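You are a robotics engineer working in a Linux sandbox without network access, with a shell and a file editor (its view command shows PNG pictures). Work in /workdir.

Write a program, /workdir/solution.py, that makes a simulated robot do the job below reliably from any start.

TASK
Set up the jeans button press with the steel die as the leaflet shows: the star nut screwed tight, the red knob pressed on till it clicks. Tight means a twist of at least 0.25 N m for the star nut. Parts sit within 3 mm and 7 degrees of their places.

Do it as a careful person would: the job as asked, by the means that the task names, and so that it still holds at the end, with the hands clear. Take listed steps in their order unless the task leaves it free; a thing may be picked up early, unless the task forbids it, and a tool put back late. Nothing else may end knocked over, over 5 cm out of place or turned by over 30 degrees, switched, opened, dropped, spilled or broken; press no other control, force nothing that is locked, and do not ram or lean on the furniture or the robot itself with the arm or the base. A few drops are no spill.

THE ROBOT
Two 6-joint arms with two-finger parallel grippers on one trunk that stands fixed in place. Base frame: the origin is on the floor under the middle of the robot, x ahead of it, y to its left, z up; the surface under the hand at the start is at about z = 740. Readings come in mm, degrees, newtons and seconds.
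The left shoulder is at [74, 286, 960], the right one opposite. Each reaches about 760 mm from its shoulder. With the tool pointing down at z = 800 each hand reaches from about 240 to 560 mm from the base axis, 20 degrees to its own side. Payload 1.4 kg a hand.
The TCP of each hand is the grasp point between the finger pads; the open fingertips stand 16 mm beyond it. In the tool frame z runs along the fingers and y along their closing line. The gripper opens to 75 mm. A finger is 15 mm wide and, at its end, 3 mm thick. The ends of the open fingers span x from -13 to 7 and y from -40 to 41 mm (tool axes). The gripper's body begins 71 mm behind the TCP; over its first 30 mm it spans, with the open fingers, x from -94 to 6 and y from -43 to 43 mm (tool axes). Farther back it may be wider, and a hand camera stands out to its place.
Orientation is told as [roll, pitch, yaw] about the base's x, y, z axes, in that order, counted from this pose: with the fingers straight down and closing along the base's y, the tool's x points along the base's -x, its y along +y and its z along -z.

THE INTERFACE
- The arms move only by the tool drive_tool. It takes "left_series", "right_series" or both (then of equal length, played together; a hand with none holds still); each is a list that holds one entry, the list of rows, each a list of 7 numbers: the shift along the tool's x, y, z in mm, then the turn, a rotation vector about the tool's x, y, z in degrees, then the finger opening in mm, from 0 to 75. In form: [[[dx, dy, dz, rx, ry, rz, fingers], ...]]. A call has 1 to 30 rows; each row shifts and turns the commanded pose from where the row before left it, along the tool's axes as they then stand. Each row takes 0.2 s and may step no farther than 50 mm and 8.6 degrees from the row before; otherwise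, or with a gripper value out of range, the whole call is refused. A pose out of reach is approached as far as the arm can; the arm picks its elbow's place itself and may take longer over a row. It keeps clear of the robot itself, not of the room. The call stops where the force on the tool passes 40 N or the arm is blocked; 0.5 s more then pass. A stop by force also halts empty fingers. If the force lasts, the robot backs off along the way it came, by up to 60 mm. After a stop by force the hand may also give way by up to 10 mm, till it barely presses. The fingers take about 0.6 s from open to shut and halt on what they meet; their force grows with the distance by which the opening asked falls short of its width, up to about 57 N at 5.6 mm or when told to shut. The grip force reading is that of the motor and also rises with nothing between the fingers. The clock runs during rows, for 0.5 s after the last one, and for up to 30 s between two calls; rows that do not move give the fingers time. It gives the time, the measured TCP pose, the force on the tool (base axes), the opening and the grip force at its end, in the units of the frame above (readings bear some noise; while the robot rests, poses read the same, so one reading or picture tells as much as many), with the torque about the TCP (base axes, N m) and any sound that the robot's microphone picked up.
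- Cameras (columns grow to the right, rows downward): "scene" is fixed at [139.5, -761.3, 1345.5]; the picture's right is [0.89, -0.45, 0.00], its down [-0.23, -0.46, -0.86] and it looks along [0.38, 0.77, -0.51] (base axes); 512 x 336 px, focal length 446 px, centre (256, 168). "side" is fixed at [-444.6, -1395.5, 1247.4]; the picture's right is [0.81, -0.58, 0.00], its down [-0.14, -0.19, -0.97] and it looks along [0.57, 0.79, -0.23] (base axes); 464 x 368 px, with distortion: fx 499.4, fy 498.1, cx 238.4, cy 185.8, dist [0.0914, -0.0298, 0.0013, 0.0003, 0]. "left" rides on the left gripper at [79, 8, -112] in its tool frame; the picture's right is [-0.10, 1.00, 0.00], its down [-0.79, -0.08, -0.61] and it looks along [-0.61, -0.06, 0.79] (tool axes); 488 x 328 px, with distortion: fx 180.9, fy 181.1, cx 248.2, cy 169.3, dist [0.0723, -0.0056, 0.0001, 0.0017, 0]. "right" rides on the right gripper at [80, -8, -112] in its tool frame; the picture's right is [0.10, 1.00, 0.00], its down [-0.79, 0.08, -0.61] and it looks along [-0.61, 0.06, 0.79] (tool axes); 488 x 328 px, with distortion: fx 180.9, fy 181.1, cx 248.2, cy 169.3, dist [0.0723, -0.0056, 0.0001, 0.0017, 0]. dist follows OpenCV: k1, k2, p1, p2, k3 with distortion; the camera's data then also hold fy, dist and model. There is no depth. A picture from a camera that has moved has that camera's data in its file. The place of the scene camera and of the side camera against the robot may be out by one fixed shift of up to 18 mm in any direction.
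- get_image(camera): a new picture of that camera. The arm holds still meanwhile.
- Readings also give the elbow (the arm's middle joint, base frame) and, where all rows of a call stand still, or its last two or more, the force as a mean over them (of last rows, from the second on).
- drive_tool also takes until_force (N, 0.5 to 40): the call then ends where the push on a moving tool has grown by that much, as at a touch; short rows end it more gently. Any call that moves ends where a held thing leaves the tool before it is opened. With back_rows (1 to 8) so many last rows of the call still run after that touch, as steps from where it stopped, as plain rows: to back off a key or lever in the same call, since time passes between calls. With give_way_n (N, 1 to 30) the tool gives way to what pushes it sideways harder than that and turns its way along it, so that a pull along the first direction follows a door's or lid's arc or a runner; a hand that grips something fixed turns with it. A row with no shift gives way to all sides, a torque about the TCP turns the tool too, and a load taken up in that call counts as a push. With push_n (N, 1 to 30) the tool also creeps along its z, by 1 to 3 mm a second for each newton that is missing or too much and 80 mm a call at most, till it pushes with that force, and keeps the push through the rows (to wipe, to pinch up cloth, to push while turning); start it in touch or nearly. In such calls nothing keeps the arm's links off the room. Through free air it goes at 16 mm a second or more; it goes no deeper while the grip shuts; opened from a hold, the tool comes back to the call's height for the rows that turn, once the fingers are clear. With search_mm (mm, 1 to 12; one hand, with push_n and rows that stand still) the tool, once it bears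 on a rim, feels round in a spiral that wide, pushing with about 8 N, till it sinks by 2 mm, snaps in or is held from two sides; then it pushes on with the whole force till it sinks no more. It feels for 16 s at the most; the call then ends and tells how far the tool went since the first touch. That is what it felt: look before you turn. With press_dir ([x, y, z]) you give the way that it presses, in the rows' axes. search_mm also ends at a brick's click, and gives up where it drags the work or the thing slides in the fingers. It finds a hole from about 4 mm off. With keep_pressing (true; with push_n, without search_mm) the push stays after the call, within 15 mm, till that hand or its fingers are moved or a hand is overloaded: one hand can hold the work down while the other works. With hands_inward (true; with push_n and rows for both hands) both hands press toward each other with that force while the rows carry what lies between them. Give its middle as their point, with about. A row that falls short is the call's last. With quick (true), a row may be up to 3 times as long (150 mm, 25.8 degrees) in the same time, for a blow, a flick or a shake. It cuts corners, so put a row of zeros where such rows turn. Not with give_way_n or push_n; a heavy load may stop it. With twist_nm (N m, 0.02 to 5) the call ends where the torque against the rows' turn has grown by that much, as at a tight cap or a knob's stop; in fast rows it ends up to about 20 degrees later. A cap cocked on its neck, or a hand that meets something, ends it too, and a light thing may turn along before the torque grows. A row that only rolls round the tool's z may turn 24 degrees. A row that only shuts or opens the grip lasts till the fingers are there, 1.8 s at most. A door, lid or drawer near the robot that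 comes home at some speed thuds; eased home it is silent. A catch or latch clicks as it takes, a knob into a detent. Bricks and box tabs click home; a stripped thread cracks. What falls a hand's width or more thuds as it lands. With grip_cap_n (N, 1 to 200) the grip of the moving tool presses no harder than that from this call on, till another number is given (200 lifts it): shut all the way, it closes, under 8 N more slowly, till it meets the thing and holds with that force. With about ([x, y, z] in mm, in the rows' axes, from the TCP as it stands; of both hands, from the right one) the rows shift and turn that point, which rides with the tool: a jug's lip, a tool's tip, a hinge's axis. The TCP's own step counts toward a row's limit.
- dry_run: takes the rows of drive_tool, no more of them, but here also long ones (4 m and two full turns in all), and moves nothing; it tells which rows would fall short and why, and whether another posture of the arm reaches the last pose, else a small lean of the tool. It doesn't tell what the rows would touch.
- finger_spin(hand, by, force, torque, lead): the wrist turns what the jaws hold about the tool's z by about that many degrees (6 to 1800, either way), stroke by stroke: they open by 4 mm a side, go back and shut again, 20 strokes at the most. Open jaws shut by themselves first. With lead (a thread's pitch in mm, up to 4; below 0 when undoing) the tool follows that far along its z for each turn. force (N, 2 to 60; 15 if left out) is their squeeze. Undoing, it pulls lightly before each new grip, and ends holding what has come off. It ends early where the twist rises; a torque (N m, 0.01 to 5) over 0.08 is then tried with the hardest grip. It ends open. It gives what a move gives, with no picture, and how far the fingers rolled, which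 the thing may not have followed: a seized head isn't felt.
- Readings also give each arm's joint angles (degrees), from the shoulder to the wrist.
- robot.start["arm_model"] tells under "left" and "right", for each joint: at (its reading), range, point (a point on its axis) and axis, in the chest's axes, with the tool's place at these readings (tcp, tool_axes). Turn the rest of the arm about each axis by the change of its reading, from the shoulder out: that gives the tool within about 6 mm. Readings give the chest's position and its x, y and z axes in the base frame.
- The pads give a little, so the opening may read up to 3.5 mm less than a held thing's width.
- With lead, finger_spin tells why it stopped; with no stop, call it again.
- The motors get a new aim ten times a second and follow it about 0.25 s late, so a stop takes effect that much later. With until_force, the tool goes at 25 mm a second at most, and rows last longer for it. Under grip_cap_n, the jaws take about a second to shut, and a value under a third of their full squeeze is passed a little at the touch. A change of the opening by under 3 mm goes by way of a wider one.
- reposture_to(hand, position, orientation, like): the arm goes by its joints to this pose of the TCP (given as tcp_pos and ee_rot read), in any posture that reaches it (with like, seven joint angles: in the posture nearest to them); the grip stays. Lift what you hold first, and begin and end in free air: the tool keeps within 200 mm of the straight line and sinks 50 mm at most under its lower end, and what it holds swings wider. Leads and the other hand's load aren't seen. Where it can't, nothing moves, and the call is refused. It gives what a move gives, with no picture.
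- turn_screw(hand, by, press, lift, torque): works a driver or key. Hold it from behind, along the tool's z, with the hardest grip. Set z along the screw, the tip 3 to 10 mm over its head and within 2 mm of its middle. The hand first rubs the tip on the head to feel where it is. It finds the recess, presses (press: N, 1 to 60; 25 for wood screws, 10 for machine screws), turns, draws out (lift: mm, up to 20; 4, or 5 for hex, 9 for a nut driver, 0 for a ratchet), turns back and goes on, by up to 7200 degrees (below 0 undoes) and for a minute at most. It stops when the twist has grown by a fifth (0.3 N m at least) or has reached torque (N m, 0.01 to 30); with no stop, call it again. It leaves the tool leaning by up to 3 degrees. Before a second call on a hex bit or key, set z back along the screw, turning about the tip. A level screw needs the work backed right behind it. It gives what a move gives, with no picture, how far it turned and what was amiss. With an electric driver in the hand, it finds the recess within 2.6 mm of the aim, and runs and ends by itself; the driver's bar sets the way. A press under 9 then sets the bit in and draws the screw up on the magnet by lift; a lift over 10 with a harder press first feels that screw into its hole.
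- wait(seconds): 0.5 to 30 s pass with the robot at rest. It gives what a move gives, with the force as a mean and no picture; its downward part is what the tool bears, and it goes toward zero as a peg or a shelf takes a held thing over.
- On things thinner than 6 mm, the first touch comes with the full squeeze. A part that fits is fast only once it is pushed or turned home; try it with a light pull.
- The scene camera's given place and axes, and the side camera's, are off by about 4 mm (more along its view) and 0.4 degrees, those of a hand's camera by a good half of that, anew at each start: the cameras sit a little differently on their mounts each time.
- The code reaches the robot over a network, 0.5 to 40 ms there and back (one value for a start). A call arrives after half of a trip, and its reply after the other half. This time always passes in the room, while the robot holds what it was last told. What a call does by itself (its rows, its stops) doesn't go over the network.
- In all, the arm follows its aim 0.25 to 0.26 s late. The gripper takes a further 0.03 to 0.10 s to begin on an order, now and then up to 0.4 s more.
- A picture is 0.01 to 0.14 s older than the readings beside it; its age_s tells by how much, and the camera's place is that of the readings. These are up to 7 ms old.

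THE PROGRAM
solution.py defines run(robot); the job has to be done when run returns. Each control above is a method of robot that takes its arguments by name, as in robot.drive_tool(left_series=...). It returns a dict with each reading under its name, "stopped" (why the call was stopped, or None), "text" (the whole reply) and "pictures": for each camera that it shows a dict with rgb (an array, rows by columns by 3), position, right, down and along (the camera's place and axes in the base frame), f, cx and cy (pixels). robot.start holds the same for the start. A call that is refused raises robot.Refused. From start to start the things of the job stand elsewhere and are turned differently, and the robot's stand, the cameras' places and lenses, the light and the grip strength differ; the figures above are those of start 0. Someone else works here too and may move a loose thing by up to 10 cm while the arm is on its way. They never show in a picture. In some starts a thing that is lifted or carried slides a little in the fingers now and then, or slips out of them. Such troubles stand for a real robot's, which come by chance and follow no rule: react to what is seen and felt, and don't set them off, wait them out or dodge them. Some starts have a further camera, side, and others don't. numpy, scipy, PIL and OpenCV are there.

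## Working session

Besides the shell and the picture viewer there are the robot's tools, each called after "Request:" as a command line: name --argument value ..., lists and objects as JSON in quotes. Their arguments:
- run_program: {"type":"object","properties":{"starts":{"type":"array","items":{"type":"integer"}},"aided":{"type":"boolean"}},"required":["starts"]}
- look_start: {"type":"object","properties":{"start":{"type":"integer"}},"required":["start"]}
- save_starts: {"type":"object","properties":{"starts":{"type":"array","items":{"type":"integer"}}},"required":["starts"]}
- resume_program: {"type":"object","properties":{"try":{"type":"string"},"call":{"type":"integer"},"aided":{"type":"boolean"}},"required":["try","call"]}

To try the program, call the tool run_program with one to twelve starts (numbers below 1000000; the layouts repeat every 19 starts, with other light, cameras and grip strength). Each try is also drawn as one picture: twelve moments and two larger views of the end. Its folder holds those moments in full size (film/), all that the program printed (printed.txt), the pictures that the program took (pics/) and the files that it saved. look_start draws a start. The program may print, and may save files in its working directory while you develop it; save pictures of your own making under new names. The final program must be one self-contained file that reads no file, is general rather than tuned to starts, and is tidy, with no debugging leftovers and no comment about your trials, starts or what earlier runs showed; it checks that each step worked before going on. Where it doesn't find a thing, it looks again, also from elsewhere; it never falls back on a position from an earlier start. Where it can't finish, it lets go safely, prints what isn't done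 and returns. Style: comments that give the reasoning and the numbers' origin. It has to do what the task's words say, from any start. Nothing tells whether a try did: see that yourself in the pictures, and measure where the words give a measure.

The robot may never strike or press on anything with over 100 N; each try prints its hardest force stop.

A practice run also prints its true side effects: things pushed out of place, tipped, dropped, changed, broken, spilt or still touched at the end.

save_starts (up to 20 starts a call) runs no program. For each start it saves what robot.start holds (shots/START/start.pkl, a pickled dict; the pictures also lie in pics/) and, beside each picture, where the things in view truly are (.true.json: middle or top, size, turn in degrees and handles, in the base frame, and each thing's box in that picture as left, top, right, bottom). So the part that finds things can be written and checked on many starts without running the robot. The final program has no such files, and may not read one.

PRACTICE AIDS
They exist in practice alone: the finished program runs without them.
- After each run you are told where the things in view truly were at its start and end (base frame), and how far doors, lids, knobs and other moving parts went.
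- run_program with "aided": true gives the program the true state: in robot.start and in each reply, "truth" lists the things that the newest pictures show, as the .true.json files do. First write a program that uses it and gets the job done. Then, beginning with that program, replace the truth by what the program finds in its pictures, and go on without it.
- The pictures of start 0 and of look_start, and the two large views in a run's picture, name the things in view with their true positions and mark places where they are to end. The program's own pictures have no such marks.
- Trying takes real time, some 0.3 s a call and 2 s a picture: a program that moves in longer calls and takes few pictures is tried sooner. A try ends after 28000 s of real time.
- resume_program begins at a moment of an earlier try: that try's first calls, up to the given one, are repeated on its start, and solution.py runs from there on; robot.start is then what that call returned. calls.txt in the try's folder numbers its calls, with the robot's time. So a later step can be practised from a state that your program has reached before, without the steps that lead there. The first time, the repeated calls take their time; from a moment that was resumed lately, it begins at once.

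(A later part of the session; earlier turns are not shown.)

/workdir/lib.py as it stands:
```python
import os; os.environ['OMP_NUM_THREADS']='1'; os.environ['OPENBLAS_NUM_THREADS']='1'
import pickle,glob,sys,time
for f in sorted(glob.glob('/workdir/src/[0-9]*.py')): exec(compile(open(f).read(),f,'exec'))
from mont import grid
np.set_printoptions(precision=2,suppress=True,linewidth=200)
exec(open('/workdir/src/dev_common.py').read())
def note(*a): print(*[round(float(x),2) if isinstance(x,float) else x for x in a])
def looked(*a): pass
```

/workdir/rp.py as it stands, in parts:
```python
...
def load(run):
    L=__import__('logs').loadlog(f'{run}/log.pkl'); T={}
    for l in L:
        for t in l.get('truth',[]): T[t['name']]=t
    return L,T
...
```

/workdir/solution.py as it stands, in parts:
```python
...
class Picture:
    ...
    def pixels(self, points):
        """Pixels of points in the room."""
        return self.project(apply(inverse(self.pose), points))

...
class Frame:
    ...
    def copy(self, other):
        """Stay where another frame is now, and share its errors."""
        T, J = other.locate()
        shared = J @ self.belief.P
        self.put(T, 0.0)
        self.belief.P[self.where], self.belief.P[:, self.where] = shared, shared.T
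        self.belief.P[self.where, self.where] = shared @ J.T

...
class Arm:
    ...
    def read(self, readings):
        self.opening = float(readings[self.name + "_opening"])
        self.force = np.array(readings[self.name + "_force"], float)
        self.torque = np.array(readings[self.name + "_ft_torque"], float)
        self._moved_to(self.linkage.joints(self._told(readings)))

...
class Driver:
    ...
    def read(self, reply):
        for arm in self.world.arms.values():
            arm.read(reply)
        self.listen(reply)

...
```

Request:
run_program --starts '[1001,2003,3005,4007,5009,6011]'

```text
start 1001: the program ran to its end; ended at 846 s after 607 calls; force stops 0; side effects: none; picture: runs/022_start1001/film.png
truly, at the start (base frame, mm): steel die middle [514.0, -95.0, 753.0], turned -59.0 degrees; guide ring middle [571.0, -184.0, 749.0], turned -166.0 degrees; square riser middle [552.0, 166.0, 765.0], turned -4.0 degrees; press head middle [406.0, 127.0, 754.0], turned -160.0 degrees; return spring middle [319.0, -177.0, 754.0], turned 130.0 degrees; ram middle [433.0, -237.0, 783.0], turned 83.0 degrees; star nut middle [377.0, 22.0, 750.0], turned 29.0 degrees; palm knob middle [544.0, 88.0, 756.0], turned 45.0 degrees; eyelet die middle [447.0, -134.0, 771.0], turned -96.0 degrees; die block middle [447.0, -134.0, 755.0], turned -96.0 degrees; yellow t-shirt middle [406.0, -387.0, 761.0], its own corners (two of the hem, then the upper outer ends) [[339.0, -349.0, 742.0], [456.0, -472.0, 742.0], [464.0, -439.0, 780.0], [356.0, -282.0, 741.0]], the middle of its top edge [503.0, -406.0, 744.0], 24% lying open
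truly, at the end (base frame, mm): steel die middle [465.0, -20.0, 761.0], turned -120.0 degrees; guide ring middle [465.0, -20.0, 769.0], turned -136.0 degrees; square riser middle [541.0, -20.0, 785.0], turned 0.0 degrees; press head middle [503.0, -20.0, 824.0], turned -90.0 degrees; return spring middle [465.0, -19.0, 847.0], turned 136.0 degrees; ram middle [465.0, -20.0, 840.0], turned 98.0 degrees; star nut middle [541.0, -20.0, 848.0], turned 16.0 degrees; palm knob middle [465.0, -20.0, 890.0], turned 20.0 degrees; yellow t-shirt middle [406.0, -387.0, 761.0], its own corners (two of the hem, then the upper outer ends) [[339.0, -349.0, 742.0], [456.0, -472.0, 742.0], [464.0, -439.0, 780.0], [356.0, -282.0, 741.0]], the middle of its top edge [503.0, -406.0, 744.0], 24% lying open; eyelet die middle [447.0, -134.0, 771.0], turned -96.0 degrees; die block middle [447.0, -134.0, 755.0], turned -96.0 degrees
Trying again: the die does not show in its place.
Trying again: the riser slipped out of the fingers.
Trying again: the spring does not show in its place.
The press is set up.

start 2003: the program ran to its end; ended at 753 s after 520 calls; force stops 0; side effects: none; picture: runs/022_start2003/film.png
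truly, at the start (base frame, mm): steel die middle [469.0, -226.0, 753.0], turned 140.0 degrees; guide ring middle [477.0, 110.0, 749.0], turned -89.0 degrees; square riser middle [448.0, 186.0, 765.0], turned -39.0 degrees; press head middle [367.0, -43.0, 754.0], turned -178.0 degrees; return spring middle [299.0, -38.0, 754.0], turned -78.0 degrees; ram middle [422.0, -239.0, 783.0], turned 102.0 degrees; star nut middle [345.0, -191.0, 750.0], turned 56.0 degrees; palm knob middle [476.0, -92.0, 756.0], turned 170.0 degrees; eyelet die middle [480.0, -165.0, 771.0], turned -90.0 degrees; die block middle [480.0, -165.0, 755.0], turned -90.0 degrees; yellow t-shirt middle [406.0, -387.0, 761.0], its own corners (two of the hem, then the upper outer ends) [[339.0, -349.0, 742.0], [456.0, -472.0, 742.0], [464.0, -439.0, 780.0], [356.0, -282.0, 741.0]], the middle of its top edge [503.0, -406.0, 744.0], 24% lying open
truly, at the end (base frame, mm): steel die middle [465.0, -20.0, 761.0], turned -99.0 degrees; guide ring middle [466.0, -20.0, 769.0], turned -98.0 degrees; square riser middle [541.0, -20.0, 785.0], turned -89.0 degrees; press head middle [503.0, -20.0, 824.0], turned -90.0 degrees; return spring middle [465.0, -20.0, 847.0], turned -93.0 degrees; ram middle [465.0, -20.0, 840.0], turned 120.0 degrees; star nut middle [541.0, -20.0, 848.0], turned 37.0 degrees; palm knob middle [465.0, -20.0, 890.0], turned 125.0 degrees; yellow t-shirt middle [406.0, -387.0, 761.0], its own corners (two of the hem, then the upper outer ends) [[339.0, -349.0, 742.0], [456.0, -472.0, 742.0], [464.0, -439.0, 780.0], [356.0, -282.0, 741.0]], the middle of its top edge [503.0, -406.0, 744.0], 24% lying open; eyelet die middle [480.0, -165.0, 771.0], turned -90.0 degrees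; die block middle [480.0, -165.0, 755.0], turned -90.0 degrees
The press is set up.

start 3005: the program ran to its end; ended at 969 s after 646 calls; force stops 0; side effects: none; picture: runs/022_start3005/film.png
truly, at the start (base frame, mm): steel die middle [438.0, -113.0, 753.0], turned 85.0 degrees; guide ring middle [407.0, 96.0, 749.0], turned -105.0 degrees; square riser middle [633.0, 68.0, 765.0], turned -63.0 degrees; press head middle [443.0, 213.0, 754.0], turned 49.0 degrees; return spring middle [378.0, -239.0, 754.0], turned -12.0 degrees; ram middle [523.0, 122.0, 783.0], turned -42.0 degrees; star nut middle [323.0, -125.0, 750.0], turned 77.0 degrees; palm knob middle [370.0, -2.0, 756.0], turned -106.0 degrees; eyelet die middle [480.0, -165.0, 771.0], turned -90.0 degrees; die block middle [480.0, -165.0, 755.0], turned -90.0 degrees; yellow t-shirt middle [406.0, -387.0, 761.0], its own corners (two of the hem, then the upper outer ends) [[339.0, -349.0, 742.0], [456.0, -472.0, 742.0], [464.0, -439.0, 780.0], [356.0, -282.0, 741.0]], the middle of its top edge [503.0, -406.0, 744.0], 24% lying open
truly, at the end (base frame, mm): steel die middle [465.0, -20.0, 761.0], turned 131.0 degrees; guide ring middle [465.0, -20.0, 769.0], turned -150.0 degrees; square riser middle [541.0, -20.0, 785.0], turned 1.0 degrees; press head middle [503.0, -20.0, 824.0], turned -90.0 degrees; return spring middle [465.0, -20.0, 847.0], turned 26.0 degrees; ram middle [465.0, -20.0, 840.0], turned -60.0 degrees; star nut middle [541.0, -20.0, 848.0], turned 63.0 degrees; palm knob middle [464.0, -20.0, 890.0], turned -141.0 degrees; yellow t-shirt middle [406.0, -387.0, 761.0], its own corners (two of the hem, then the upper outer ends) [[339.0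, -349.0, 742.0], [456.0, -472.0, 742.0], [464.0, -439.0, 780.0], [356.0, -282.0, 741.0]], the middle of its top edge [503.0, -406.0, 744.0], 24% lying open; eyelet die middle [480.0, -165.0, 771.0], turned -90.0 degrees; die block middle [480.0, -165.0, 755.0], turned -90.0 degrees
Trying again: the head does not show in its place.
The press is set up.

start 4007: the program ran to its end; ended at 733 s after 495 calls; force stops 0; side effects: none; picture: runs/022_start4007/film.png
truly, at the start (base frame, mm): steel die middle [477.0, 98.0, 753.0], turned -59.0 degrees; guide ring middle [334.0, 132.0, 749.0], turned -93.0 degrees; square riser middle [544.0, 297.0, 765.0], turned -60.0 degrees; press head middle [496.0, 190.0, 754.0], turned -169.0 degrees; return spring middle [359.0, 23.0, 754.0], turned 99.0 degrees; ram middle [584.0, -17.0, 783.0], turned -139.0 degrees; star nut middle [308.0, -63.0, 750.0], turned -49.0 degrees; palm knob middle [311.0, -181.0, 756.0], turned 24.0 degrees; eyelet die middle [480.0, -115.0, 771.0], turned -90.0 degrees; die block middle [480.0, -115.0, 755.0], turned -90.0 degrees; yellow t-shirt middle [406.0, -336.0, 761.0], its own corners (two of the hem, then the upper outer ends) [[339.0, -299.0, 742.0], [456.0, -421.0, 742.0], [464.0, -389.0, 780.0], [356.0, -232.0, 741.0]], the middle of its top edge [503.0, -355.0, 744.0], 24% lying open
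truly, at the end (base frame, mm): steel die middle [465.0, 30.0, 761.0], turned -141.0 degrees; guide ring middle [465.0, 30.0, 769.0], turned -159.0 degrees; square riser middle [541.0, 30.0, 785.0], turned -90.0 degrees; press head middle [503.0, 30.0, 824.0], turned -90.0 degrees; return spring middle [465.0, 31.0, 847.0], turned 121.0 degrees; ram middle [466.0, 30.0, 840.0], turned -171.0 degrees; star nut middle [541.0, 30.0, 848.0], turned -44.0 degrees; palm knob middle [466.0, 30.0, 890.0], turned 48.0 degrees; yellow t-shirt middle [406.0, -336.0, 761.0], its own corners (two of the hem, then the upper outer ends) [[339.0, -299.0, 742.0], [456.0, -421.0, 742.0], [464.0, -389.0, 780.0], [356.0, -232.0, 741.0]], the middle of its top edge [503.0, -355.0, 744.0], 24% lying open; eyelet die middle [480.0, -115.0, 771.0], turned -90.0 degrees; die block middle [480.0, -115.0, 755.0], turned -90.0 degrees
The press is set up.

start 5009: the program ran to its end; ended at 1026 s after 715 calls; force stops 0; side effects: none; picture: runs/022_start5009/film.png
truly, at the start (base frame, mm): steel die middle [579.0, -50.0, 751.0], turned 87.0 degrees; guide ring middle [308.0, 30.0, 749.0], turned 138.0 degrees; square riser middle [470.0, 211.0, 765.0], turned 133.0 degrees; press head middle [440.0, 103.0, 754.0], turned -5.0 degrees; return spring middle [548.0, -178.0, 754.0], turned 85.0 degrees; ram middle [315.0, -245.0, 783.0], turned -68.0 degrees; star nut middle [283.0, -134.0, 750.0], turned -11.0 degrees; palm knob middle [529.0, -271.0, 756.0], turned -89.0 degrees; eyelet die middle [430.0, -165.0, 771.0], turned -90.0 degrees; die block middle [430.0, -165.0, 755.0], turned -90.0 degrees; yellow t-shirt middle [356.0, -387.0, 761.0],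 its own corners (two of the hem, then the upper outer ends) [[289.0, -349.0, 742.0], [406.0, -472.0, 742.0], [414.0, -439.0, 780.0], [306.0, -282.0, 741.0]], the middle of its top edge [453.0, -406.0, 744.0], 24% lying open
truly, at the end (base frame, mm): steel die middle [415.0, -20.0, 761.0], turned 79.0 degrees; guide ring middle [415.0, -19.0, 769.0], turned 102.0 degrees; square riser middle [491.0, -20.0, 785.0], turned 0.0 degrees; press head middle [453.0, -21.0, 824.0], turned -90.0 degrees; return spring middle [414.0, -21.0, 847.0], turned 101.0 degrees; ram middle [415.0, -21.0, 840.0], turned -51.0 degrees; star nut middle [491.0, -20.0, 848.0], turned -13.0 degrees; palm knob middle [414.0, -22.0, 890.0], turned -65.0 degrees; yellow t-shirt middle [356.0, -387.0, 761.0], its own corners (two of the hem, then the upper outer ends) [[289.0, -349.0, 742.0], [406.0, -472.0, 742.0], [414.0, -439.0, 780.0], [306.0, -282.0, 741.0]], the middle of its top edge [453.0, -406.0, 744.0], 24% lying open; eyelet die middle [430.0, -165.0, 771.0], turned -90.0 degrees; die block middle [430.0, -165.0, 755.0], turned -90.0 degrees
Trying again: the die does not go in.
Trying again: the riser slipped out of the fingers.
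The press is set up.

start 6011: the program ran to its end; ended at 759 s after 529 calls; force stops 0; side effects: none; picture: runs/022_start6011/film.png
truly, at the start (base frame, mm): steel die middle [424.0, -100.0, 753.0], turned 119.0 degrees; guide ring middle [647.0, 62.0, 749.0], turned 147.0 degrees; square riser middle [499.0, 169.0, 765.0], turned 166.0 degrees; press head middle [422.0, 88.0, 754.0], turned -117.0 degrees; return spring middle [308.0, 59.0, 754.0], turned 38.0 degrees; ram middle [314.0, -109.0, 783.0], turned -130.0 degrees; star nut middle [438.0, 195.0, 750.0], turned -102.0 degrees; palm knob middle [374.0, -35.0, 756.0], turned 58.0 degrees; eyelet die middle [480.0, -165.0, 771.0], turned -90.0 degrees; die block middle [480.0, -165.0, 755.0], turned -90.0 degrees; yellow t-shirt middle [406.0, -387.0, 761.0], its own corners (two of the hem, then the upper outer ends) [[339.0, -349.0, 742.0], [456.0, -472.0, 742.0], [464.0, -439.0, 780.0], [356.0, -282.0, 741.0]], the middle of its top edge [503.0, -406.0, 744.0], 24% lying open
truly, at the end (base frame, mm): steel die middle [465.0, -20.0, 761.0], turned 157.0 degrees; guide ring middle [464.0, -21.0, 769.0], turned 133.0 degrees; square riser middle [541.0, -20.0, 785.0], turned 180.0 degrees; press head middle [503.0, -20.0, 824.0], turned -90.0 degrees; return spring middle [465.0, -20.0, 847.0], turned 16.0 degrees; ram middle [465.0, -20.0, 840.0], turned -129.0 degrees; star nut middle [541.0, -20.0, 848.0], turned -145.0 degrees; palm knob middle [465.0, -20.0, 890.0], turned 73.0 degrees; yellow t-shirt middle [406.0, -387.0, 761.0], its own corners (two of the hem, then the upper outer ends) [[339.0, -349.0, 742.0], [456.0, -472.0, 742.0], [464.0, -439.0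, 780.0], [356.0, -282.0, 741.0]], the middle of its top edge [503.0, -406.0, 744.0], 24% lying open; eyelet die middle [480.0, -165.0, 771.0], turned -90.0 degrees; die block middle [480.0, -165.0, 755.0], turned -90.0 degrees
The press is set up.
```

View /workdir/runs/022_start5009/film.png

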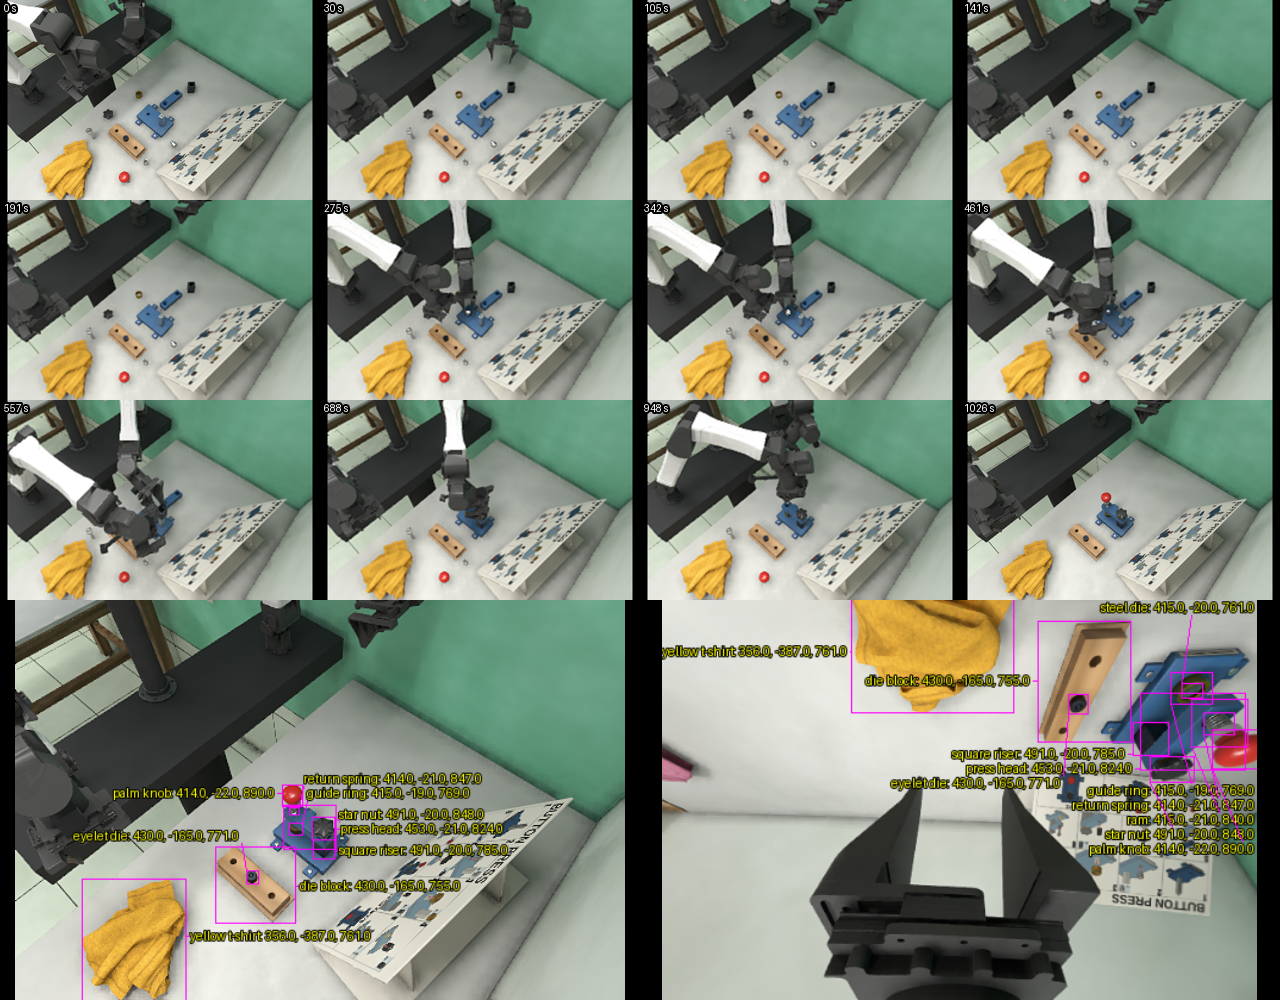

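```bash
cd /workdir && ls runs/022_start5009 && ls runs/022_start5009/pics | wc -l && head -c 1200 runs/022_start5009/calls.txt; echo; grep -c . runs/022_start5009/calls.txt; grep -i -n "twist\|heard\|stopp" runs/022_start5009/calls.txt | tail -8 | cut -c1-300; cat runs/022_start5009/printed.txt
```

```text
calls.txt
film
film.png
pics
printed.txt
solution.py
332
1 2.7 s drive_tool
2 4.9 s drive_tool
3 4.9 s get_image
4 7.2 s drive_tool
5 7.2 s get_image
6 10.6 s drive_tool
7 13.5 s drive_tool
8 13.6 s get_image
9 16.9 s drive_tool
10 16.9 s get_image
11 24.3 s drive_tool
12 27.5 s drive_tool
13 27.5 s get_image
14 29.5 s drive_tool
15 29.6 s get_image
16 32.4 s drive_tool
17 35.5 s drive_tool
18 35.5 s get_image
19 40.6 s drive_tool
20 40.6 s get_image
21 42.4 s drive_tool
22 42.4 s get_image
23 46.6 s drive_tool
24 46.6 s get_image
25 69.7 s drive_tool
26 74.1 s drive_tool
27 74.1 s get_image
28 78.7 s drive_tool
29 82.0 s drive_tool
30 82.0 s get_image
31 105.3 s drive_tool
32 108.7 s drive_tool
33 108.7 s get_image
34 112.1 s drive_tool
35 112.1 s get_image
36 118.3 s drive_tool
37 122.3 s drive_tool
38 122.3 s get_image
39 127.9 s drive_tool
40 127.9 s get_image
41 130.7 s drive_tool
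42 134.2 s drive_tool
43 134.2 s get_image
44 141.1 s drive_tool
45 144.8 s drive_tool
46 144.9 s get_image
47 148.8 s drive_tool
48 153.8 s drive_tool
49 153.8 s get_image
50 160.8 s drive_tool
51 165.2 s drive_tool
52 165.2 s get_image
53 168.3 s drive_tool
54 168.3 s get_image
55 175.8 s drive_tool
56 175.8 s get_image
57 179.4 s drive_tool
58 179.4 s g
715
Trying again: the die does not go in.
Trying again: the riser slipped out of the fingers.
The press is set up.
```

Request:
run_program --starts '[7011,7012,7013,7015,7016,7017]'

```text
start 7011: the program ran to its end; ended at 930 s after 703 calls; force stops 1, the hardest at 40 N; side effects: none; picture: runs/023_start7011/film.png
truly, at the start (base frame, mm): steel die middle [489.0, -72.0, 753.0], turned -69.0 degrees; guide ring middle [391.0, -61.0, 749.0], turned -36.0 degrees; square riser middle [575.0, 102.0, 765.0], turned -31.0 degrees; press head middle [358.0, 78.0, 754.0], turned -141.0 degrees; return spring middle [346.0, -170.0, 754.0], turned -78.0 degrees; ram middle [455.0, -171.0, 787.0], turned -143.0 degrees; star nut middle [317.0, -236.0, 750.0], turned -116.0 degrees; palm knob middle [316.0, -66.0, 756.0], turned -134.0 degrees; yellow t-shirt middle [406.0, -387.0, 761.0], its own corners (two of the hem, then the upper outer ends) [[339.0, -349.0, 742.0], [456.0, -472.0, 742.0], [464.0, -439.0, 780.0], [356.0, -282.0, 741.0]], the middle of its top edge [503.0, -406.0, 744.0], 24% lying open; eyelet die middle [506.0, -196.0, 771.0], turned -84.0 degrees; die block middle [506.0, -196.0, 755.0], turned -84.0 degrees
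truly, at the end (base frame, mm): steel die middle [465.0, -20.0, 761.0], turned -128.0 degrees; guide ring middle [465.0, -20.0, 769.0], turned 30.0 degrees; square riser middle [541.0, -20.0, 785.0], turned 0.0 degrees; press head middle [503.0, -20.0, 824.0], turned -90.0 degrees; return spring middle [465.0, -20.0, 847.0], turned -72.0 degrees; ram middle [465.0, -20.0, 840.0], turned -126.0 degrees; star nut middle [541.0, -20.0, 848.0], turned -55.0 degrees; palm knob middle [465.0, -20.0, 890.0], turned -140.0 degrees; yellow t-shirt middle [406.0, -387.0, 761.0], its own corners (two of the hem, then the upper outer ends) [[339.0, -349.0, 742.0], [456.0, -472.0, 742.0], [464.0, -439.0, 780.0], [356.0, -282.0, 741.0]], the middle of its top edge [503.0, -406.0, 744.0], 24% lying open; eyelet die middle [506.0, -197.0, 771.0], turned -84.0 degrees; die block middle [506.0, -197.0, 755.0], turned -84.0 degrees
Trying again: the die does not go in.
Trying again: the riser does not show in its place.
The press is set up.

start 7012: the program ran to its end; ended at 694 s after 504 calls; force stops 0; side effects: none; picture: runs/023_start7012/film.png
truly, at the start (base frame, mm): steel die middle [499.0, 414.0, 753.0], turned -114.0 degrees; guide ring middle [575.0, 388.0, 749.0], turned 46.0 degrees; square riser middle [395.0, 539.0, 765.0], turned 162.0 degrees; press head middle [251.0, 413.0, 754.0], turned 93.0 degrees; return spring middle [439.0, 75.0, 754.0], turned 11.0 degrees; ram middle [414.0, 159.0, 783.0], turned 150.0 degrees; star nut middle [316.0, 253.0, 750.0], turned 137.0 degrees; palm knob middle [411.0, 459.0, 756.0], turned 42.0 degrees; eyelet die middle [527.0, 223.0, 771.0], turned -45.0 degrees; die block middle [527.0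, 223.0, 755.0], turned -45.0 degrees; yellow t-shirt middle [631.0, 14.0, 761.0], its own corners (two of the hem, then the upper outer ends) [[558.0, -7.0, 742.0], [726.0, -11.0, 742.0], [709.0, 18.0, 780.0], [521.0, 52.0, 741.0]], the middle of its top edge [713.0, 69.0, 744.0], 24% lying open; leaflet middle [633.0, 572.0, 873.0], turned -36.0 degrees
truly, at the end (base frame, mm): steel die middle [413.0, 315.0, 761.0], turned 179.0 degrees; guide ring middle [413.0, 314.0, 769.0], turned 45.0 degrees; square riser middle [467.0, 369.0, 785.0], turned 135.0 degrees; press head middle [441.0, 342.0, 824.0], turned -45.0 degrees; return spring middle [414.0, 315.0, 847.0], turned 41.0 degrees; ram middle [414.0, 315.0, 840.0], turned 177.0 degrees; star nut middle [467.0, 368.0, 848.0], turned 130.0 degrees; palm knob middle [414.0, 315.0, 890.0], turned 16.0 degrees; eyelet die middle [527.0, 223.0, 771.0], turned -45.0 degrees; die block middle [527.0, 223.0, 755.0], turned -45.0 degrees; leaflet middle [633.0, 572.0, 873.0], turned -36.0 degrees
Trying again: the ring does not show in its place.
The press is set up.

start 7013: the program ran to its end; ended at 796 s after 556 calls; force stops 0; side effects: none; picture: runs/023_start7013/film.png
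truly, at the start (base frame, mm): steel die middle [466.0, 104.0, 753.0], turned 142.0 degrees; guide ring middle [334.0, -19.0, 749.0], turned -69.0 degrees; square riser middle [628.0, -60.0, 765.0], turned -3.0 degrees; press head middle [444.0, 265.0, 754.0], turned 30.0 degrees; return spring middle [290.0, -216.0, 754.0], turned -102.0 degrees; ram middle [468.0, -196.0, 783.0], turned 34.0 degrees; star nut middle [592.0, 191.0, 750.0], turned -36.0 degrees; palm knob middle [544.0, -208.0, 756.0], turned -52.0 degrees; eyelet die middle [480.0, -115.0, 771.0], turned -90.0 degrees; die block middle [480.0, -115.0, 755.0], turned -90.0 degrees; yellow t-shirt middle [406.0, -337.0, 761.0], its own corners (two of the hem, then the upper outer ends) [[339.0, -299.0, 742.0], [456.0, -422.0, 742.0], [464.0, -389.0, 780.0], [356.0, -232.0, 741.0]], the middle of its top edge [503.0, -356.0, 744.0], 24% lying open
truly, at the end (base frame, mm): steel die middle [465.0, 30.0, 761.0], turned 44.0 degrees; guide ring middle [465.0, 29.0, 769.0], turned -108.0 degrees; square riser middle [541.0, 30.0, 785.0], turned 0.0 degrees; press head middle [503.0, 30.0, 824.0], turned -90.0 degrees; return spring middle [464.0, 30.0, 847.0], turned -105.0 degrees; ram middle [465.0, 30.0, 840.0], turned 64.0 degrees; star nut middle [541.0, 30.0, 848.0], turned -93.0 degrees; palm knob middle [465.0, 30.0, 890.0], turned -16.0 degrees; yellow t-shirt middle [406.0, -337.0, 761.0], its own corners (two of the hem, then the upper outer ends) [[339.0, -299.0, 742.0], [456.0, -422.0, 742.0], [464.0, -389.0, 780.0], [356.0, -232.0, 741.0]], the middle of its top edge [503.0, -356.0, 744.0], 24% lying open; eyelet die middle [480.0, -115.0, 771.0], turned -90.0 degrees; die block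 middle [480.0, -115.0, 755.0], turned -90.0 degrees
The press is set up.

start 7015: the program ran to its end; ended at 780 s after 493 calls; force stops 0; side effects: none; picture: runs/023_start7015/film.png
truly, at the start (base frame, mm): steel die middle [511.0, 288.0, 753.0], turned 134.0 degrees; guide ring middle [278.0, 128.0, 749.0], turned -97.0 degrees; square riser middle [311.0, 455.0, 765.0], turned -85.0 degrees; press head middle [217.0, 202.0, 754.0], turned 92.0 degrees; return spring middle [388.0, 433.0, 754.0], turned -177.0 degrees; ram middle [395.0, 187.0, 783.0], turned 48.0 degrees; star nut middle [249.0, 353.0, 750.0], turned 75.0 degrees; palm knob middle [340.0, 87.0, 756.0], turned -175.0 degrees; yellow t-shirt middle [561.0, -57.0, 761.0], its own corners (two of the hem, then the upper outer ends) [[487.0, -78.0, 742.0], [656.0, -82.0, 742.0], [638.0, -53.0, 780.0], [451.0, -18.0, 741.0]], the middle of its top edge [643.0, -1.0, 744.0], 24% lying open; eyelet die middle [456.0, 152.0, 771.0], turned -45.0 degrees; die block middle [456.0, 152.0, 755.0], turned -45.0 degrees; leaflet middle [565.0, 518.0, 873.0], turned -44.0 degrees
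truly, at the end (base frame, mm): steel die middle [343.0, 244.0, 761.0], turned 96.0 degrees; guide ring middle [343.0, 244.0, 769.0], turned -104.0 degrees; square riser middle [397.0, 298.0, 785.0], turned -135.0 degrees; press head middle [370.0, 271.0, 824.0], turned -45.0 degrees; return spring middle [344.0, 245.0, 847.0], turned 150.0 degrees; ram middle [343.0, 244.0, 840.0], turned 61.0 degrees; star nut middle [397.0, 298.0, 848.0], turned -54.0 degrees; palm knob middle [343.0, 244.0, 890.0], turned -151.0 degrees; eyelet die middle [456.0, 152.0, 771.0], turned -45.0 degrees; die block middle [456.0, 152.0, 755.0], turned -45.0 degrees; leaflet middle [565.0, 518.0, 873.0], turned -44.0 degrees; yellow t-shirt middle [561.0, -57.0, 761.0], its own corners (two of the hem, then the upper outer ends) [[487.0, -78.0, 742.0], [656.0, -82.0, 742.0], [638.0, -53.0, 780.0], [451.0, -18.0, 741.0]], the middle of its top edge [643.0, -1.0, 744.0], 24% lying open
Trying again: the left arm has no free way.
Trying again: the nut does not show in its place.
The press is set up.

start 7016: the program ran to its end; ended at 817 s after 613 calls; force stops 0; side effects: none; picture: runs/023_start7016/film.png
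truly, at the start (base frame, mm): steel die middle [356.0, -110.0, 753.0], turned 107.0 degrees; guide ring middle [324.0, 65.0, 749.0], turned 2.0 degrees; square riser middle [493.0, 106.0, 765.0], turned -9.0 degrees; press head middle [570.0, 212.0, 754.0], turned 40.0 degrees; return spring middle [598.0, -88.0, 754.0], turned 27.0 degrees; ram middle [549.0, -246.0, 783.0], turned 53.0 degrees; star nut middle [354.0, 178.0, 750.0], turned -176.0 degrees; palm knob middle [392.0, -244.0, 756.0], turned -135.0 degrees; eyelet die middle [480.0, -165.0, 771.0], turned -90.0 degrees; die block middle [480.0, -165.0, 755.0], turned -90.0 degrees; yellow t-shirt middle [406.0, -387.0, 761.0], its own corners (two of the hem, then the upper outer ends) [[339.0, -349.0, 742.0], [456.0, -472.0, 742.0], [464.0, -439.0, 780.0], [356.0, -282.0, 741.0]], the middle of its top edge [503.0, -406.0, 744.0], 24% lying open
truly, at the end (base frame, mm): steel die middle [465.0, -20.0, 761.0], turned -163.0 degrees; guide ring middle [465.0, -20.0, 769.0], turned 34.0 degrees; square riser middle [541.0, -20.0, 785.0], turned 0.0 degrees; press head middle [503.0, -20.0, 824.0], turned -90.0 degrees; return spring middle [466.0, -20.0, 847.0], turned 20.0 degrees; ram middle [465.0, -20.0, 840.0], turned 177.0 degrees; star nut middle [541.0, -20.0, 848.0], turned 136.0 degrees; palm knob middle [465.0, -20.0, 890.0], turned -144.0 degrees; yellow t-shirt middle [406.0, -387.0, 761.0], its own corners (two of the hem, then the upper outer ends) [[339.0, -349.0, 742.0], [456.0, -472.0, 742.0], [464.0, -439.0, 780.0], [356.0, -282.0, 741.0]], the middle of its top edge [503.0, -406.0, 744.0], 24% lying open; eyelet die middle [480.0, -165.0, 771.0], turned -90.0 degrees; die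 block middle [480.0, -165.0, 755.0], turned -90.0 degrees
Trying again: the ram slipped out of the fingers.
The press is set up.

start 7017: the program ran to its end; ended at 766 s after 552 calls; force stops 0; side effects: none; picture: runs/023_start7017/film.png
truly, at the start (base frame, mm): steel die middle [303.0, 197.0, 753.0], turned -54.0 degrees; guide ring middle [506.0, 270.0, 749.0], turned -77.0 degrees; square riser middle [624.0, 216.0, 765.0], turned 54.0 degrees; press head middle [396.0, 278.0, 754.0], turned 22.0 degrees; return spring middle [494.0, 350.0, 754.0], turned 159.0 degrees; ram middle [575.0, -114.0, 783.0], turned 28.0 degrees; star nut middle [301.0, 290.0, 750.0], turned 172.0 degrees; palm knob middle [609.0, 54.0, 756.0], turned 176.0 degrees; yellow t-shirt middle [406.0, -236.0, 761.0], its own corners (two of the hem, then the upper outer ends) [[339.0, -199.0, 742.0], [456.0, -321.0, 742.0], [464.0, -289.0, 780.0], [356.0, -132.0, 741.0]], the middle of its top edge [503.0, -255.0, 744.0], 24% lying open; eyelet die middle [480.0, -15.0, 771.0], turned -90.0 degrees; die block middle [480.0, -15.0, 755.0], turned -90.0 degrees
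truly, at the end (base frame, mm): steel die middle [465.0, 130.0, 761.0], turned -100.0 degrees; guide ring middle [465.0, 130.0, 769.0], turned -128.0 degrees; square riser middle [541.0, 130.0, 785.0], turned 90.0 degrees; press head middle [503.0, 130.0, 824.0], turned -90.0 degrees; return spring middle [465.0, 130.0, 847.0], turned 121.0 degrees; ram middle [465.0, 131.0, 840.0], turned 59.0 degrees; star nut middle [541.0, 130.0, 848.0], turned 151.0 degrees; palm knob middle [465.0, 131.0, 890.0], turned 170.0 degrees; yellow t-shirt middle [406.0, -236.0, 761.0], its own corners (two of the hem, then the upper outer ends) [[339.0, -199.0, 742.0], [456.0, -321.0, 742.0], [464.0, -289.0, 780.0], [356.0, -132.0, 741.0]], the middle of its top edge [503.0, -255.0, 744.0], 24% lying open; eyelet die middle [480.0, -15.0, 771.0], turned -90.0 degrees; die block middle [480.0, -15.0, 755.0], turned -90.0 degrees
The press is set up.
```

```bash
cd /workdir && awk '$2>195 && $2<470 && $4=="get_image"{printf "%s:%s ",$1,$2}' runs/022_start5009/calls.txt; echo; ls runs/022_start5009/pics | grep png | tr '\n' ' ' | cut -c1-1800; cat crop.py
```

```text
64:211.9 67:214.0 72:217.2 79:228.8 80:228.8 89:236.7 90:236.8 93:246.4 95:247.8 97:248.9 102:260.2 103:260.3 105:261.5 106:261.5 123:275.8 124:275.9 132:283.4 133:283.4 135:284.5 136:284.6 163:308.7 164:308.7 167:310.6 168:310.6 189:339.0 190:339.1 193:340.9 194:340.9 238:398.4 241:405.6 244:412.1 245:412.2 247:417.1 249:424.2 251:425.6 254:427.8 259:439.4 260:439.4 263:441.5 264:441.5 285:464.2 286:464.2 290:467.7 291:467.9 
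000_left.png 000_right.png 000_scene.png 000_side.png 003_left.png 006_left.png 010_right.png 012_right.png 016_left.png 019_left.png 023_right.png 026_right.png 028_right.png 031_right.png 035_left.png 039_right.png 043_left.png 046_left.png 050_right.png 053_right.png 056_left.png 060_right.png 064_left.png 068_right.png 070_right.png 073_right.png 075_right.png 079_left.png 083_right.png 086_right.png 091_right.png 099_right.png 100_left.png 110_right.png 111_left.png 115_left.png 117_left.png 119_left.png 125_left.png 126_right.png 128_left.png 129_right.png 147_left.png 148_right.png 156_left.png 157_right.png 159_left.png 160_right.png 189_left.png 190_right.png 193_left.png 194_right.png 216_left.png 217_right.png 220_left.png 221_right.png 268_left.png 272_right.png 275_left.png 276_scene.png 278_left.png 280_left.png 282_left.png 285_left.png 291_left.png 292_right.png 295_left.png 296_right.png 318_left.png 319_right.png 323_left.png 324_right.png 327_left.png 329_left.png 331_left.png 336_left.png 337_right.png 341_left.png 342_right.png 352_left.png 353_right.png 357_left.png 358_right.png 360_left.png 362_left.png 364_left.png 376_left.png 379_right.png 382_left.png 383_scene.png 385_left.png 387_left.png 389_left.png 391_left.png 393_left.png 398_left.png 399_right.png 401_left.png 402_right.png 421_left.png 422_right.png 426_left.png 427_right.png 430_right.png 433_right.png 435_right.png 441_right.png 442_left.png 444_right.png 445_left.png 457_right.png 458_left.png 462_right.png 463_left.png 466_left.png 468_left.png 470_left.png 477_left.png 478_right.png 480_left.png 481_right.png 495_left.png 505_left.png 514_left.png 522_left.png 530_left.png 540_left.png 548_left.png 562_left.png 570_left.png 579_left.png 587_left.png 596_left.png 604_left.png 628
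import sys,glob,pickle
exec(open('lib.py').read())
# crop.py name half  run:call ...   -> raw and overlay crops round the true place of a thing
ims=[]; n=sys.argv[1]; h=int(sys.argv[2]); C={}
for a in sys.argv[3:]:
    r,cs=a.split(':'); L=__import__('logs').loadlog(f'runs/{r}/log.pkl')
    for c in map(int,cs.split(',')):
        t=[t for l in L[:c+1] for t in l.get('truth',[]) if t['name']==TN[n]][-1]; cam=L[c]['kw']['camera']; p=Picture(cam,L[c]['pictures'][cam]); p.pose=p.told; u=p.pixels(np.array(t['centre']))
        A=cv2.resize(cv2.getRectSubPix(p.rgb[:,:,::-1].copy(),(2*h,2*h),tuple(map(float,u))),(240,240),interpolation=cv2.INTER_CUBIC)
        f=glob.glob(f'runs/{r}/ov/{c:03d}_{cam}.jpg') or glob.glob(f'runs/{r}/ov/{c+1:03d}_{cam}.jpg')
        B=cv2.resize(cv2.getRectSubPix(cv2.imread(f[0]),(4*h,4*h),tuple(map(float,2*u+.5))),(240,240),interpolation=cv2.INTER_CUBIC); cv2.putText(A,str(c),(3,14),0,.5,(0,255,255)); ims.append(np.vstack([A,B]))
cv2.imwrite('v/a.png',np.hstack(ims))
```

```bash
cd /workdir && cp solution.py final_v1.py && ls runs/023_start7011/pics | grep png | tr '\n' ' ' | cut -c1-1500; echo; cat > t30.py <<'E'
import sys,json,cv2,numpy as np
from PIL import Image
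exec(open('final_v1.py').read())
run=sys.argv[1]; P=np.array(eval(sys.argv[2]),float); h=int(sys.argv[3]); ims=[]
for n in sys.argv[4:]:
    d=json.load(open(f'runs/{run}/pics/{n}.json')); d['rgb']=np.array(Image.open(f'runs/{run}/pics/{n}.png').convert('RGB'))
    p=Picture(n,d); p.pose=p.told; u=p.pixels(P)
    A=cv2.resize(cv2.getRectSubPix(p.rgb[:,:,::-1].copy(),(2*h,2*h),tuple(map(float,u))),(320,320),interpolation=cv2.INTER_CUBIC); cv2.putText(A,n,(3,14),0,.5,(0,255,255)); ims.append(A)
while len(ims)%4: ims.append(ims[0]*0)
cv2.imwrite('v/a.png',np.vstack([np.hstack(ims[i:i+4]) for i in range(0,len(ims),4)]))
E
python3 t30.py 022_start5009 "(415,-20,775)" 45 125_left 126_right 128_left 129_right 147_left 148_right 159_left 160_right 193_left 194_right 220_left 221_right
```

```text
000_left.png 000_right.png 000_scene.png 000_side.png 003_left.png 006_left.png 010_right.png 012_right.png 016_left.png 019_left.png 021_left.png 025_right.png 027_right.png 030_right.png 034_left.png 038_right.png 042_left.png 046_right.png 049_right.png 052_right.png 056_left.png 058_left.png 061_left.png 065_right.png 067_right.png 070_right.png 073_right.png 075_right.png 077_right.png 080_right.png 083_right.png 095_right.png 096_left.png 099_right.png 100_left.png 122_right.png 123_left.png 125_right.png 126_left.png 130_right.png 131_left.png 153_right.png 154_left.png 156_right.png 157_left.png 173_right.png 174_left.png 185_right.png 186_left.png 190_right.png 191_left.png 209_right.png 210_left.png 241_left.png 244_right.png 247_right.png 248_scene.png 251_left.png 254_right.png 257_right.png 259_right.png 261_right.png 267_right.png 268_left.png 271_right.png 272_left.png 283_right.png 284_left.png 288_right.png 289_left.png 291_right.png 293_right.png 295_right.png 302_right.png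 303_left.png 305_right.png 306_left.png 325_right.png 326_left.png 330_right.png 331_left.png 335_left.png 338_left.png 341_left.png 345_right.png 348_left.png 349_scene.png 351_left.png 353_left.png 355_left.png 357_left.png 359_left.png 364_left.png 365_right.png 367_left.png 368_right.png 391_left.png 392_right.png 396_left.png 397_right.png 399_left.png 402_left.png 405_left.png 410_left.png 411_right.png 415_left.png 416_right.png 430_left.png 431_right.png 436_left.png 437_right.png
```

View /workdir/v/a.png

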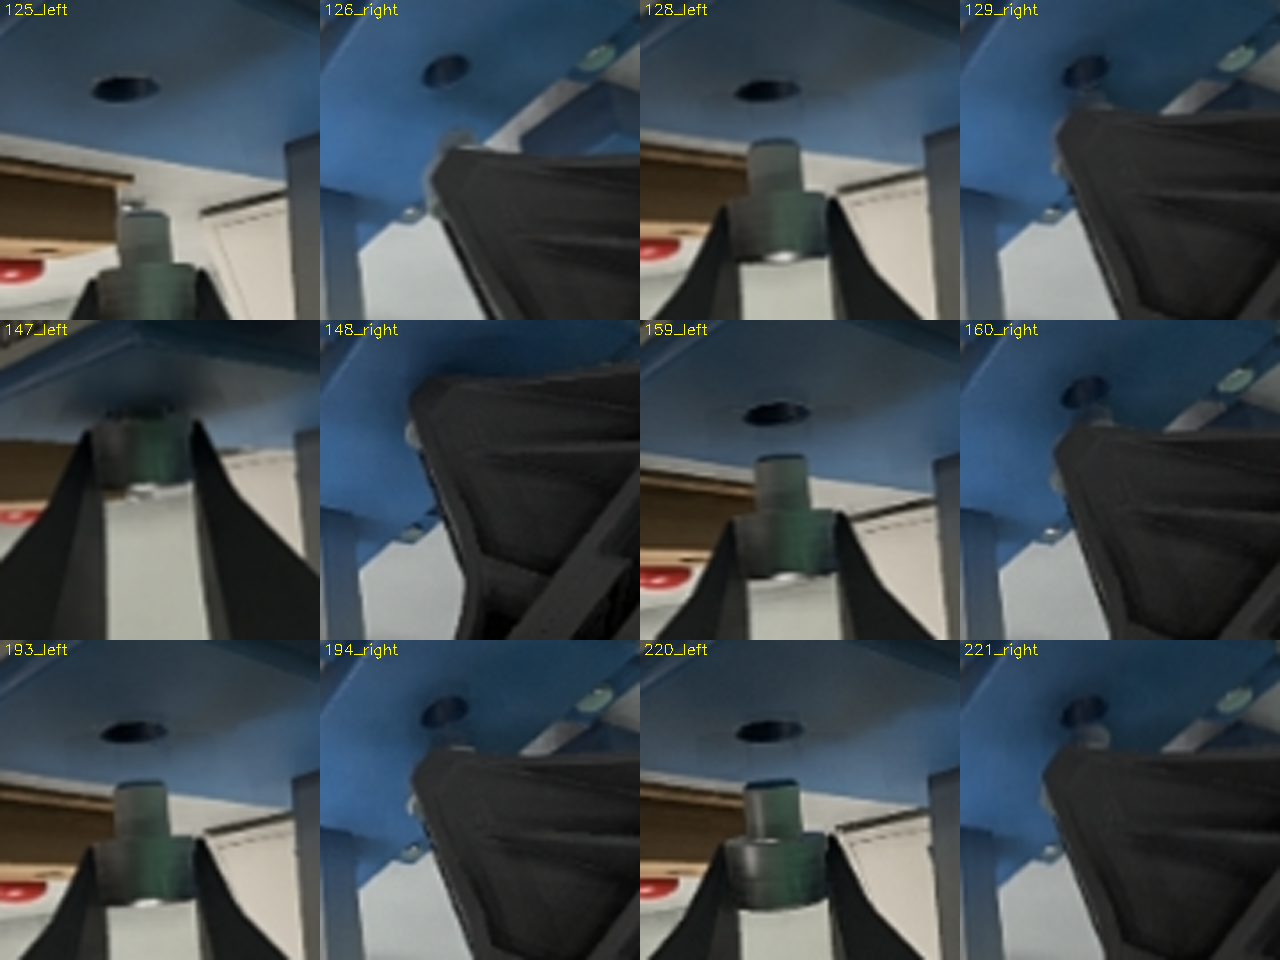

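View /workdir/runs/023_start7011/film.png

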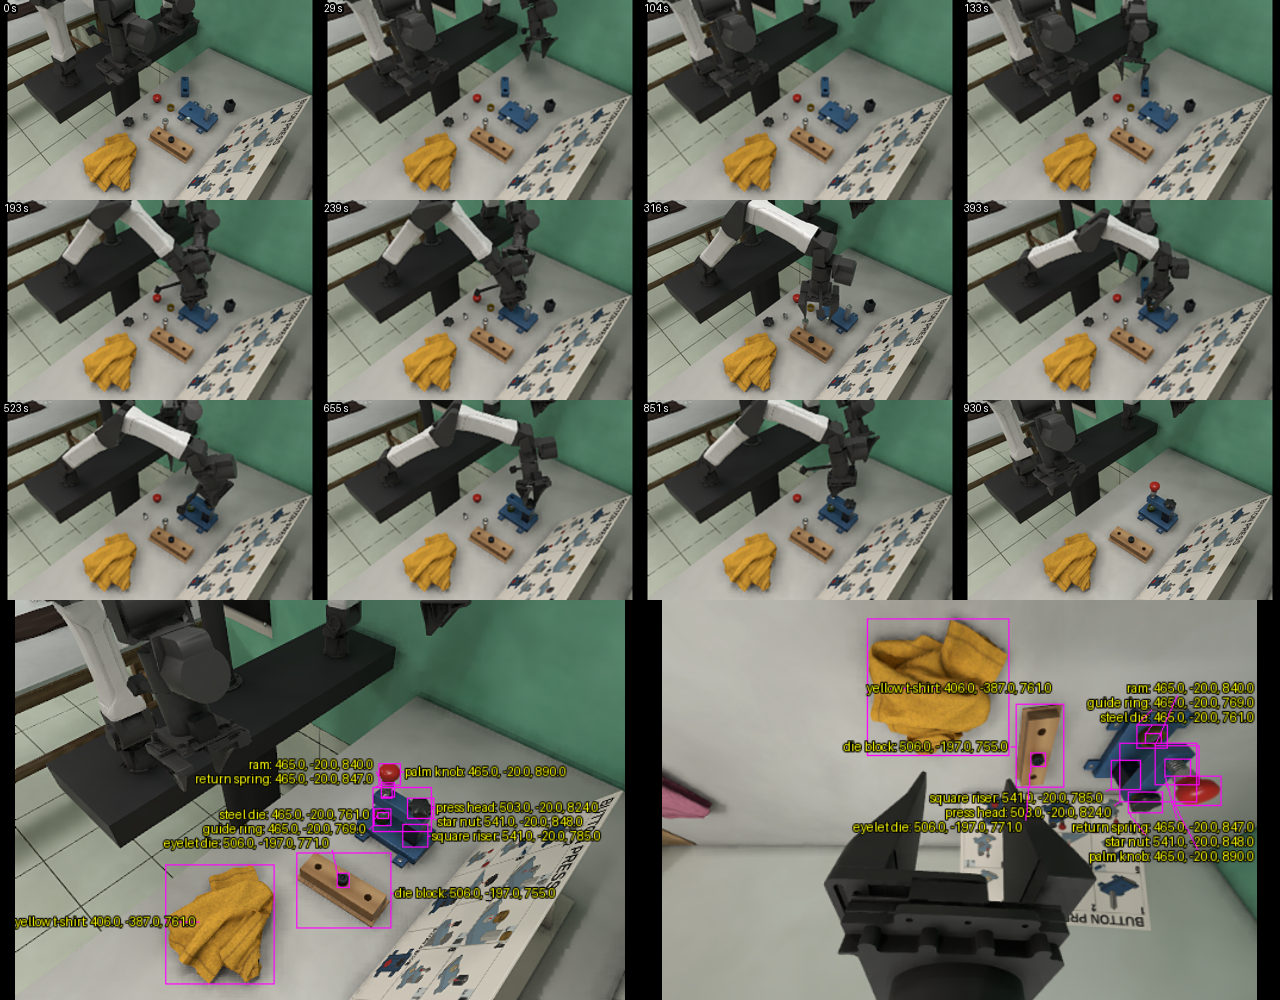

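```bash
cd /workdir && python3 t30.py 023_start7011 "(465,-20,775)" 45 095_right 096_left 099_right 100_left 122_right 123_left 130_right 131_left 173_right 174_left 209_right 210_left
```

```text
(no output)
```

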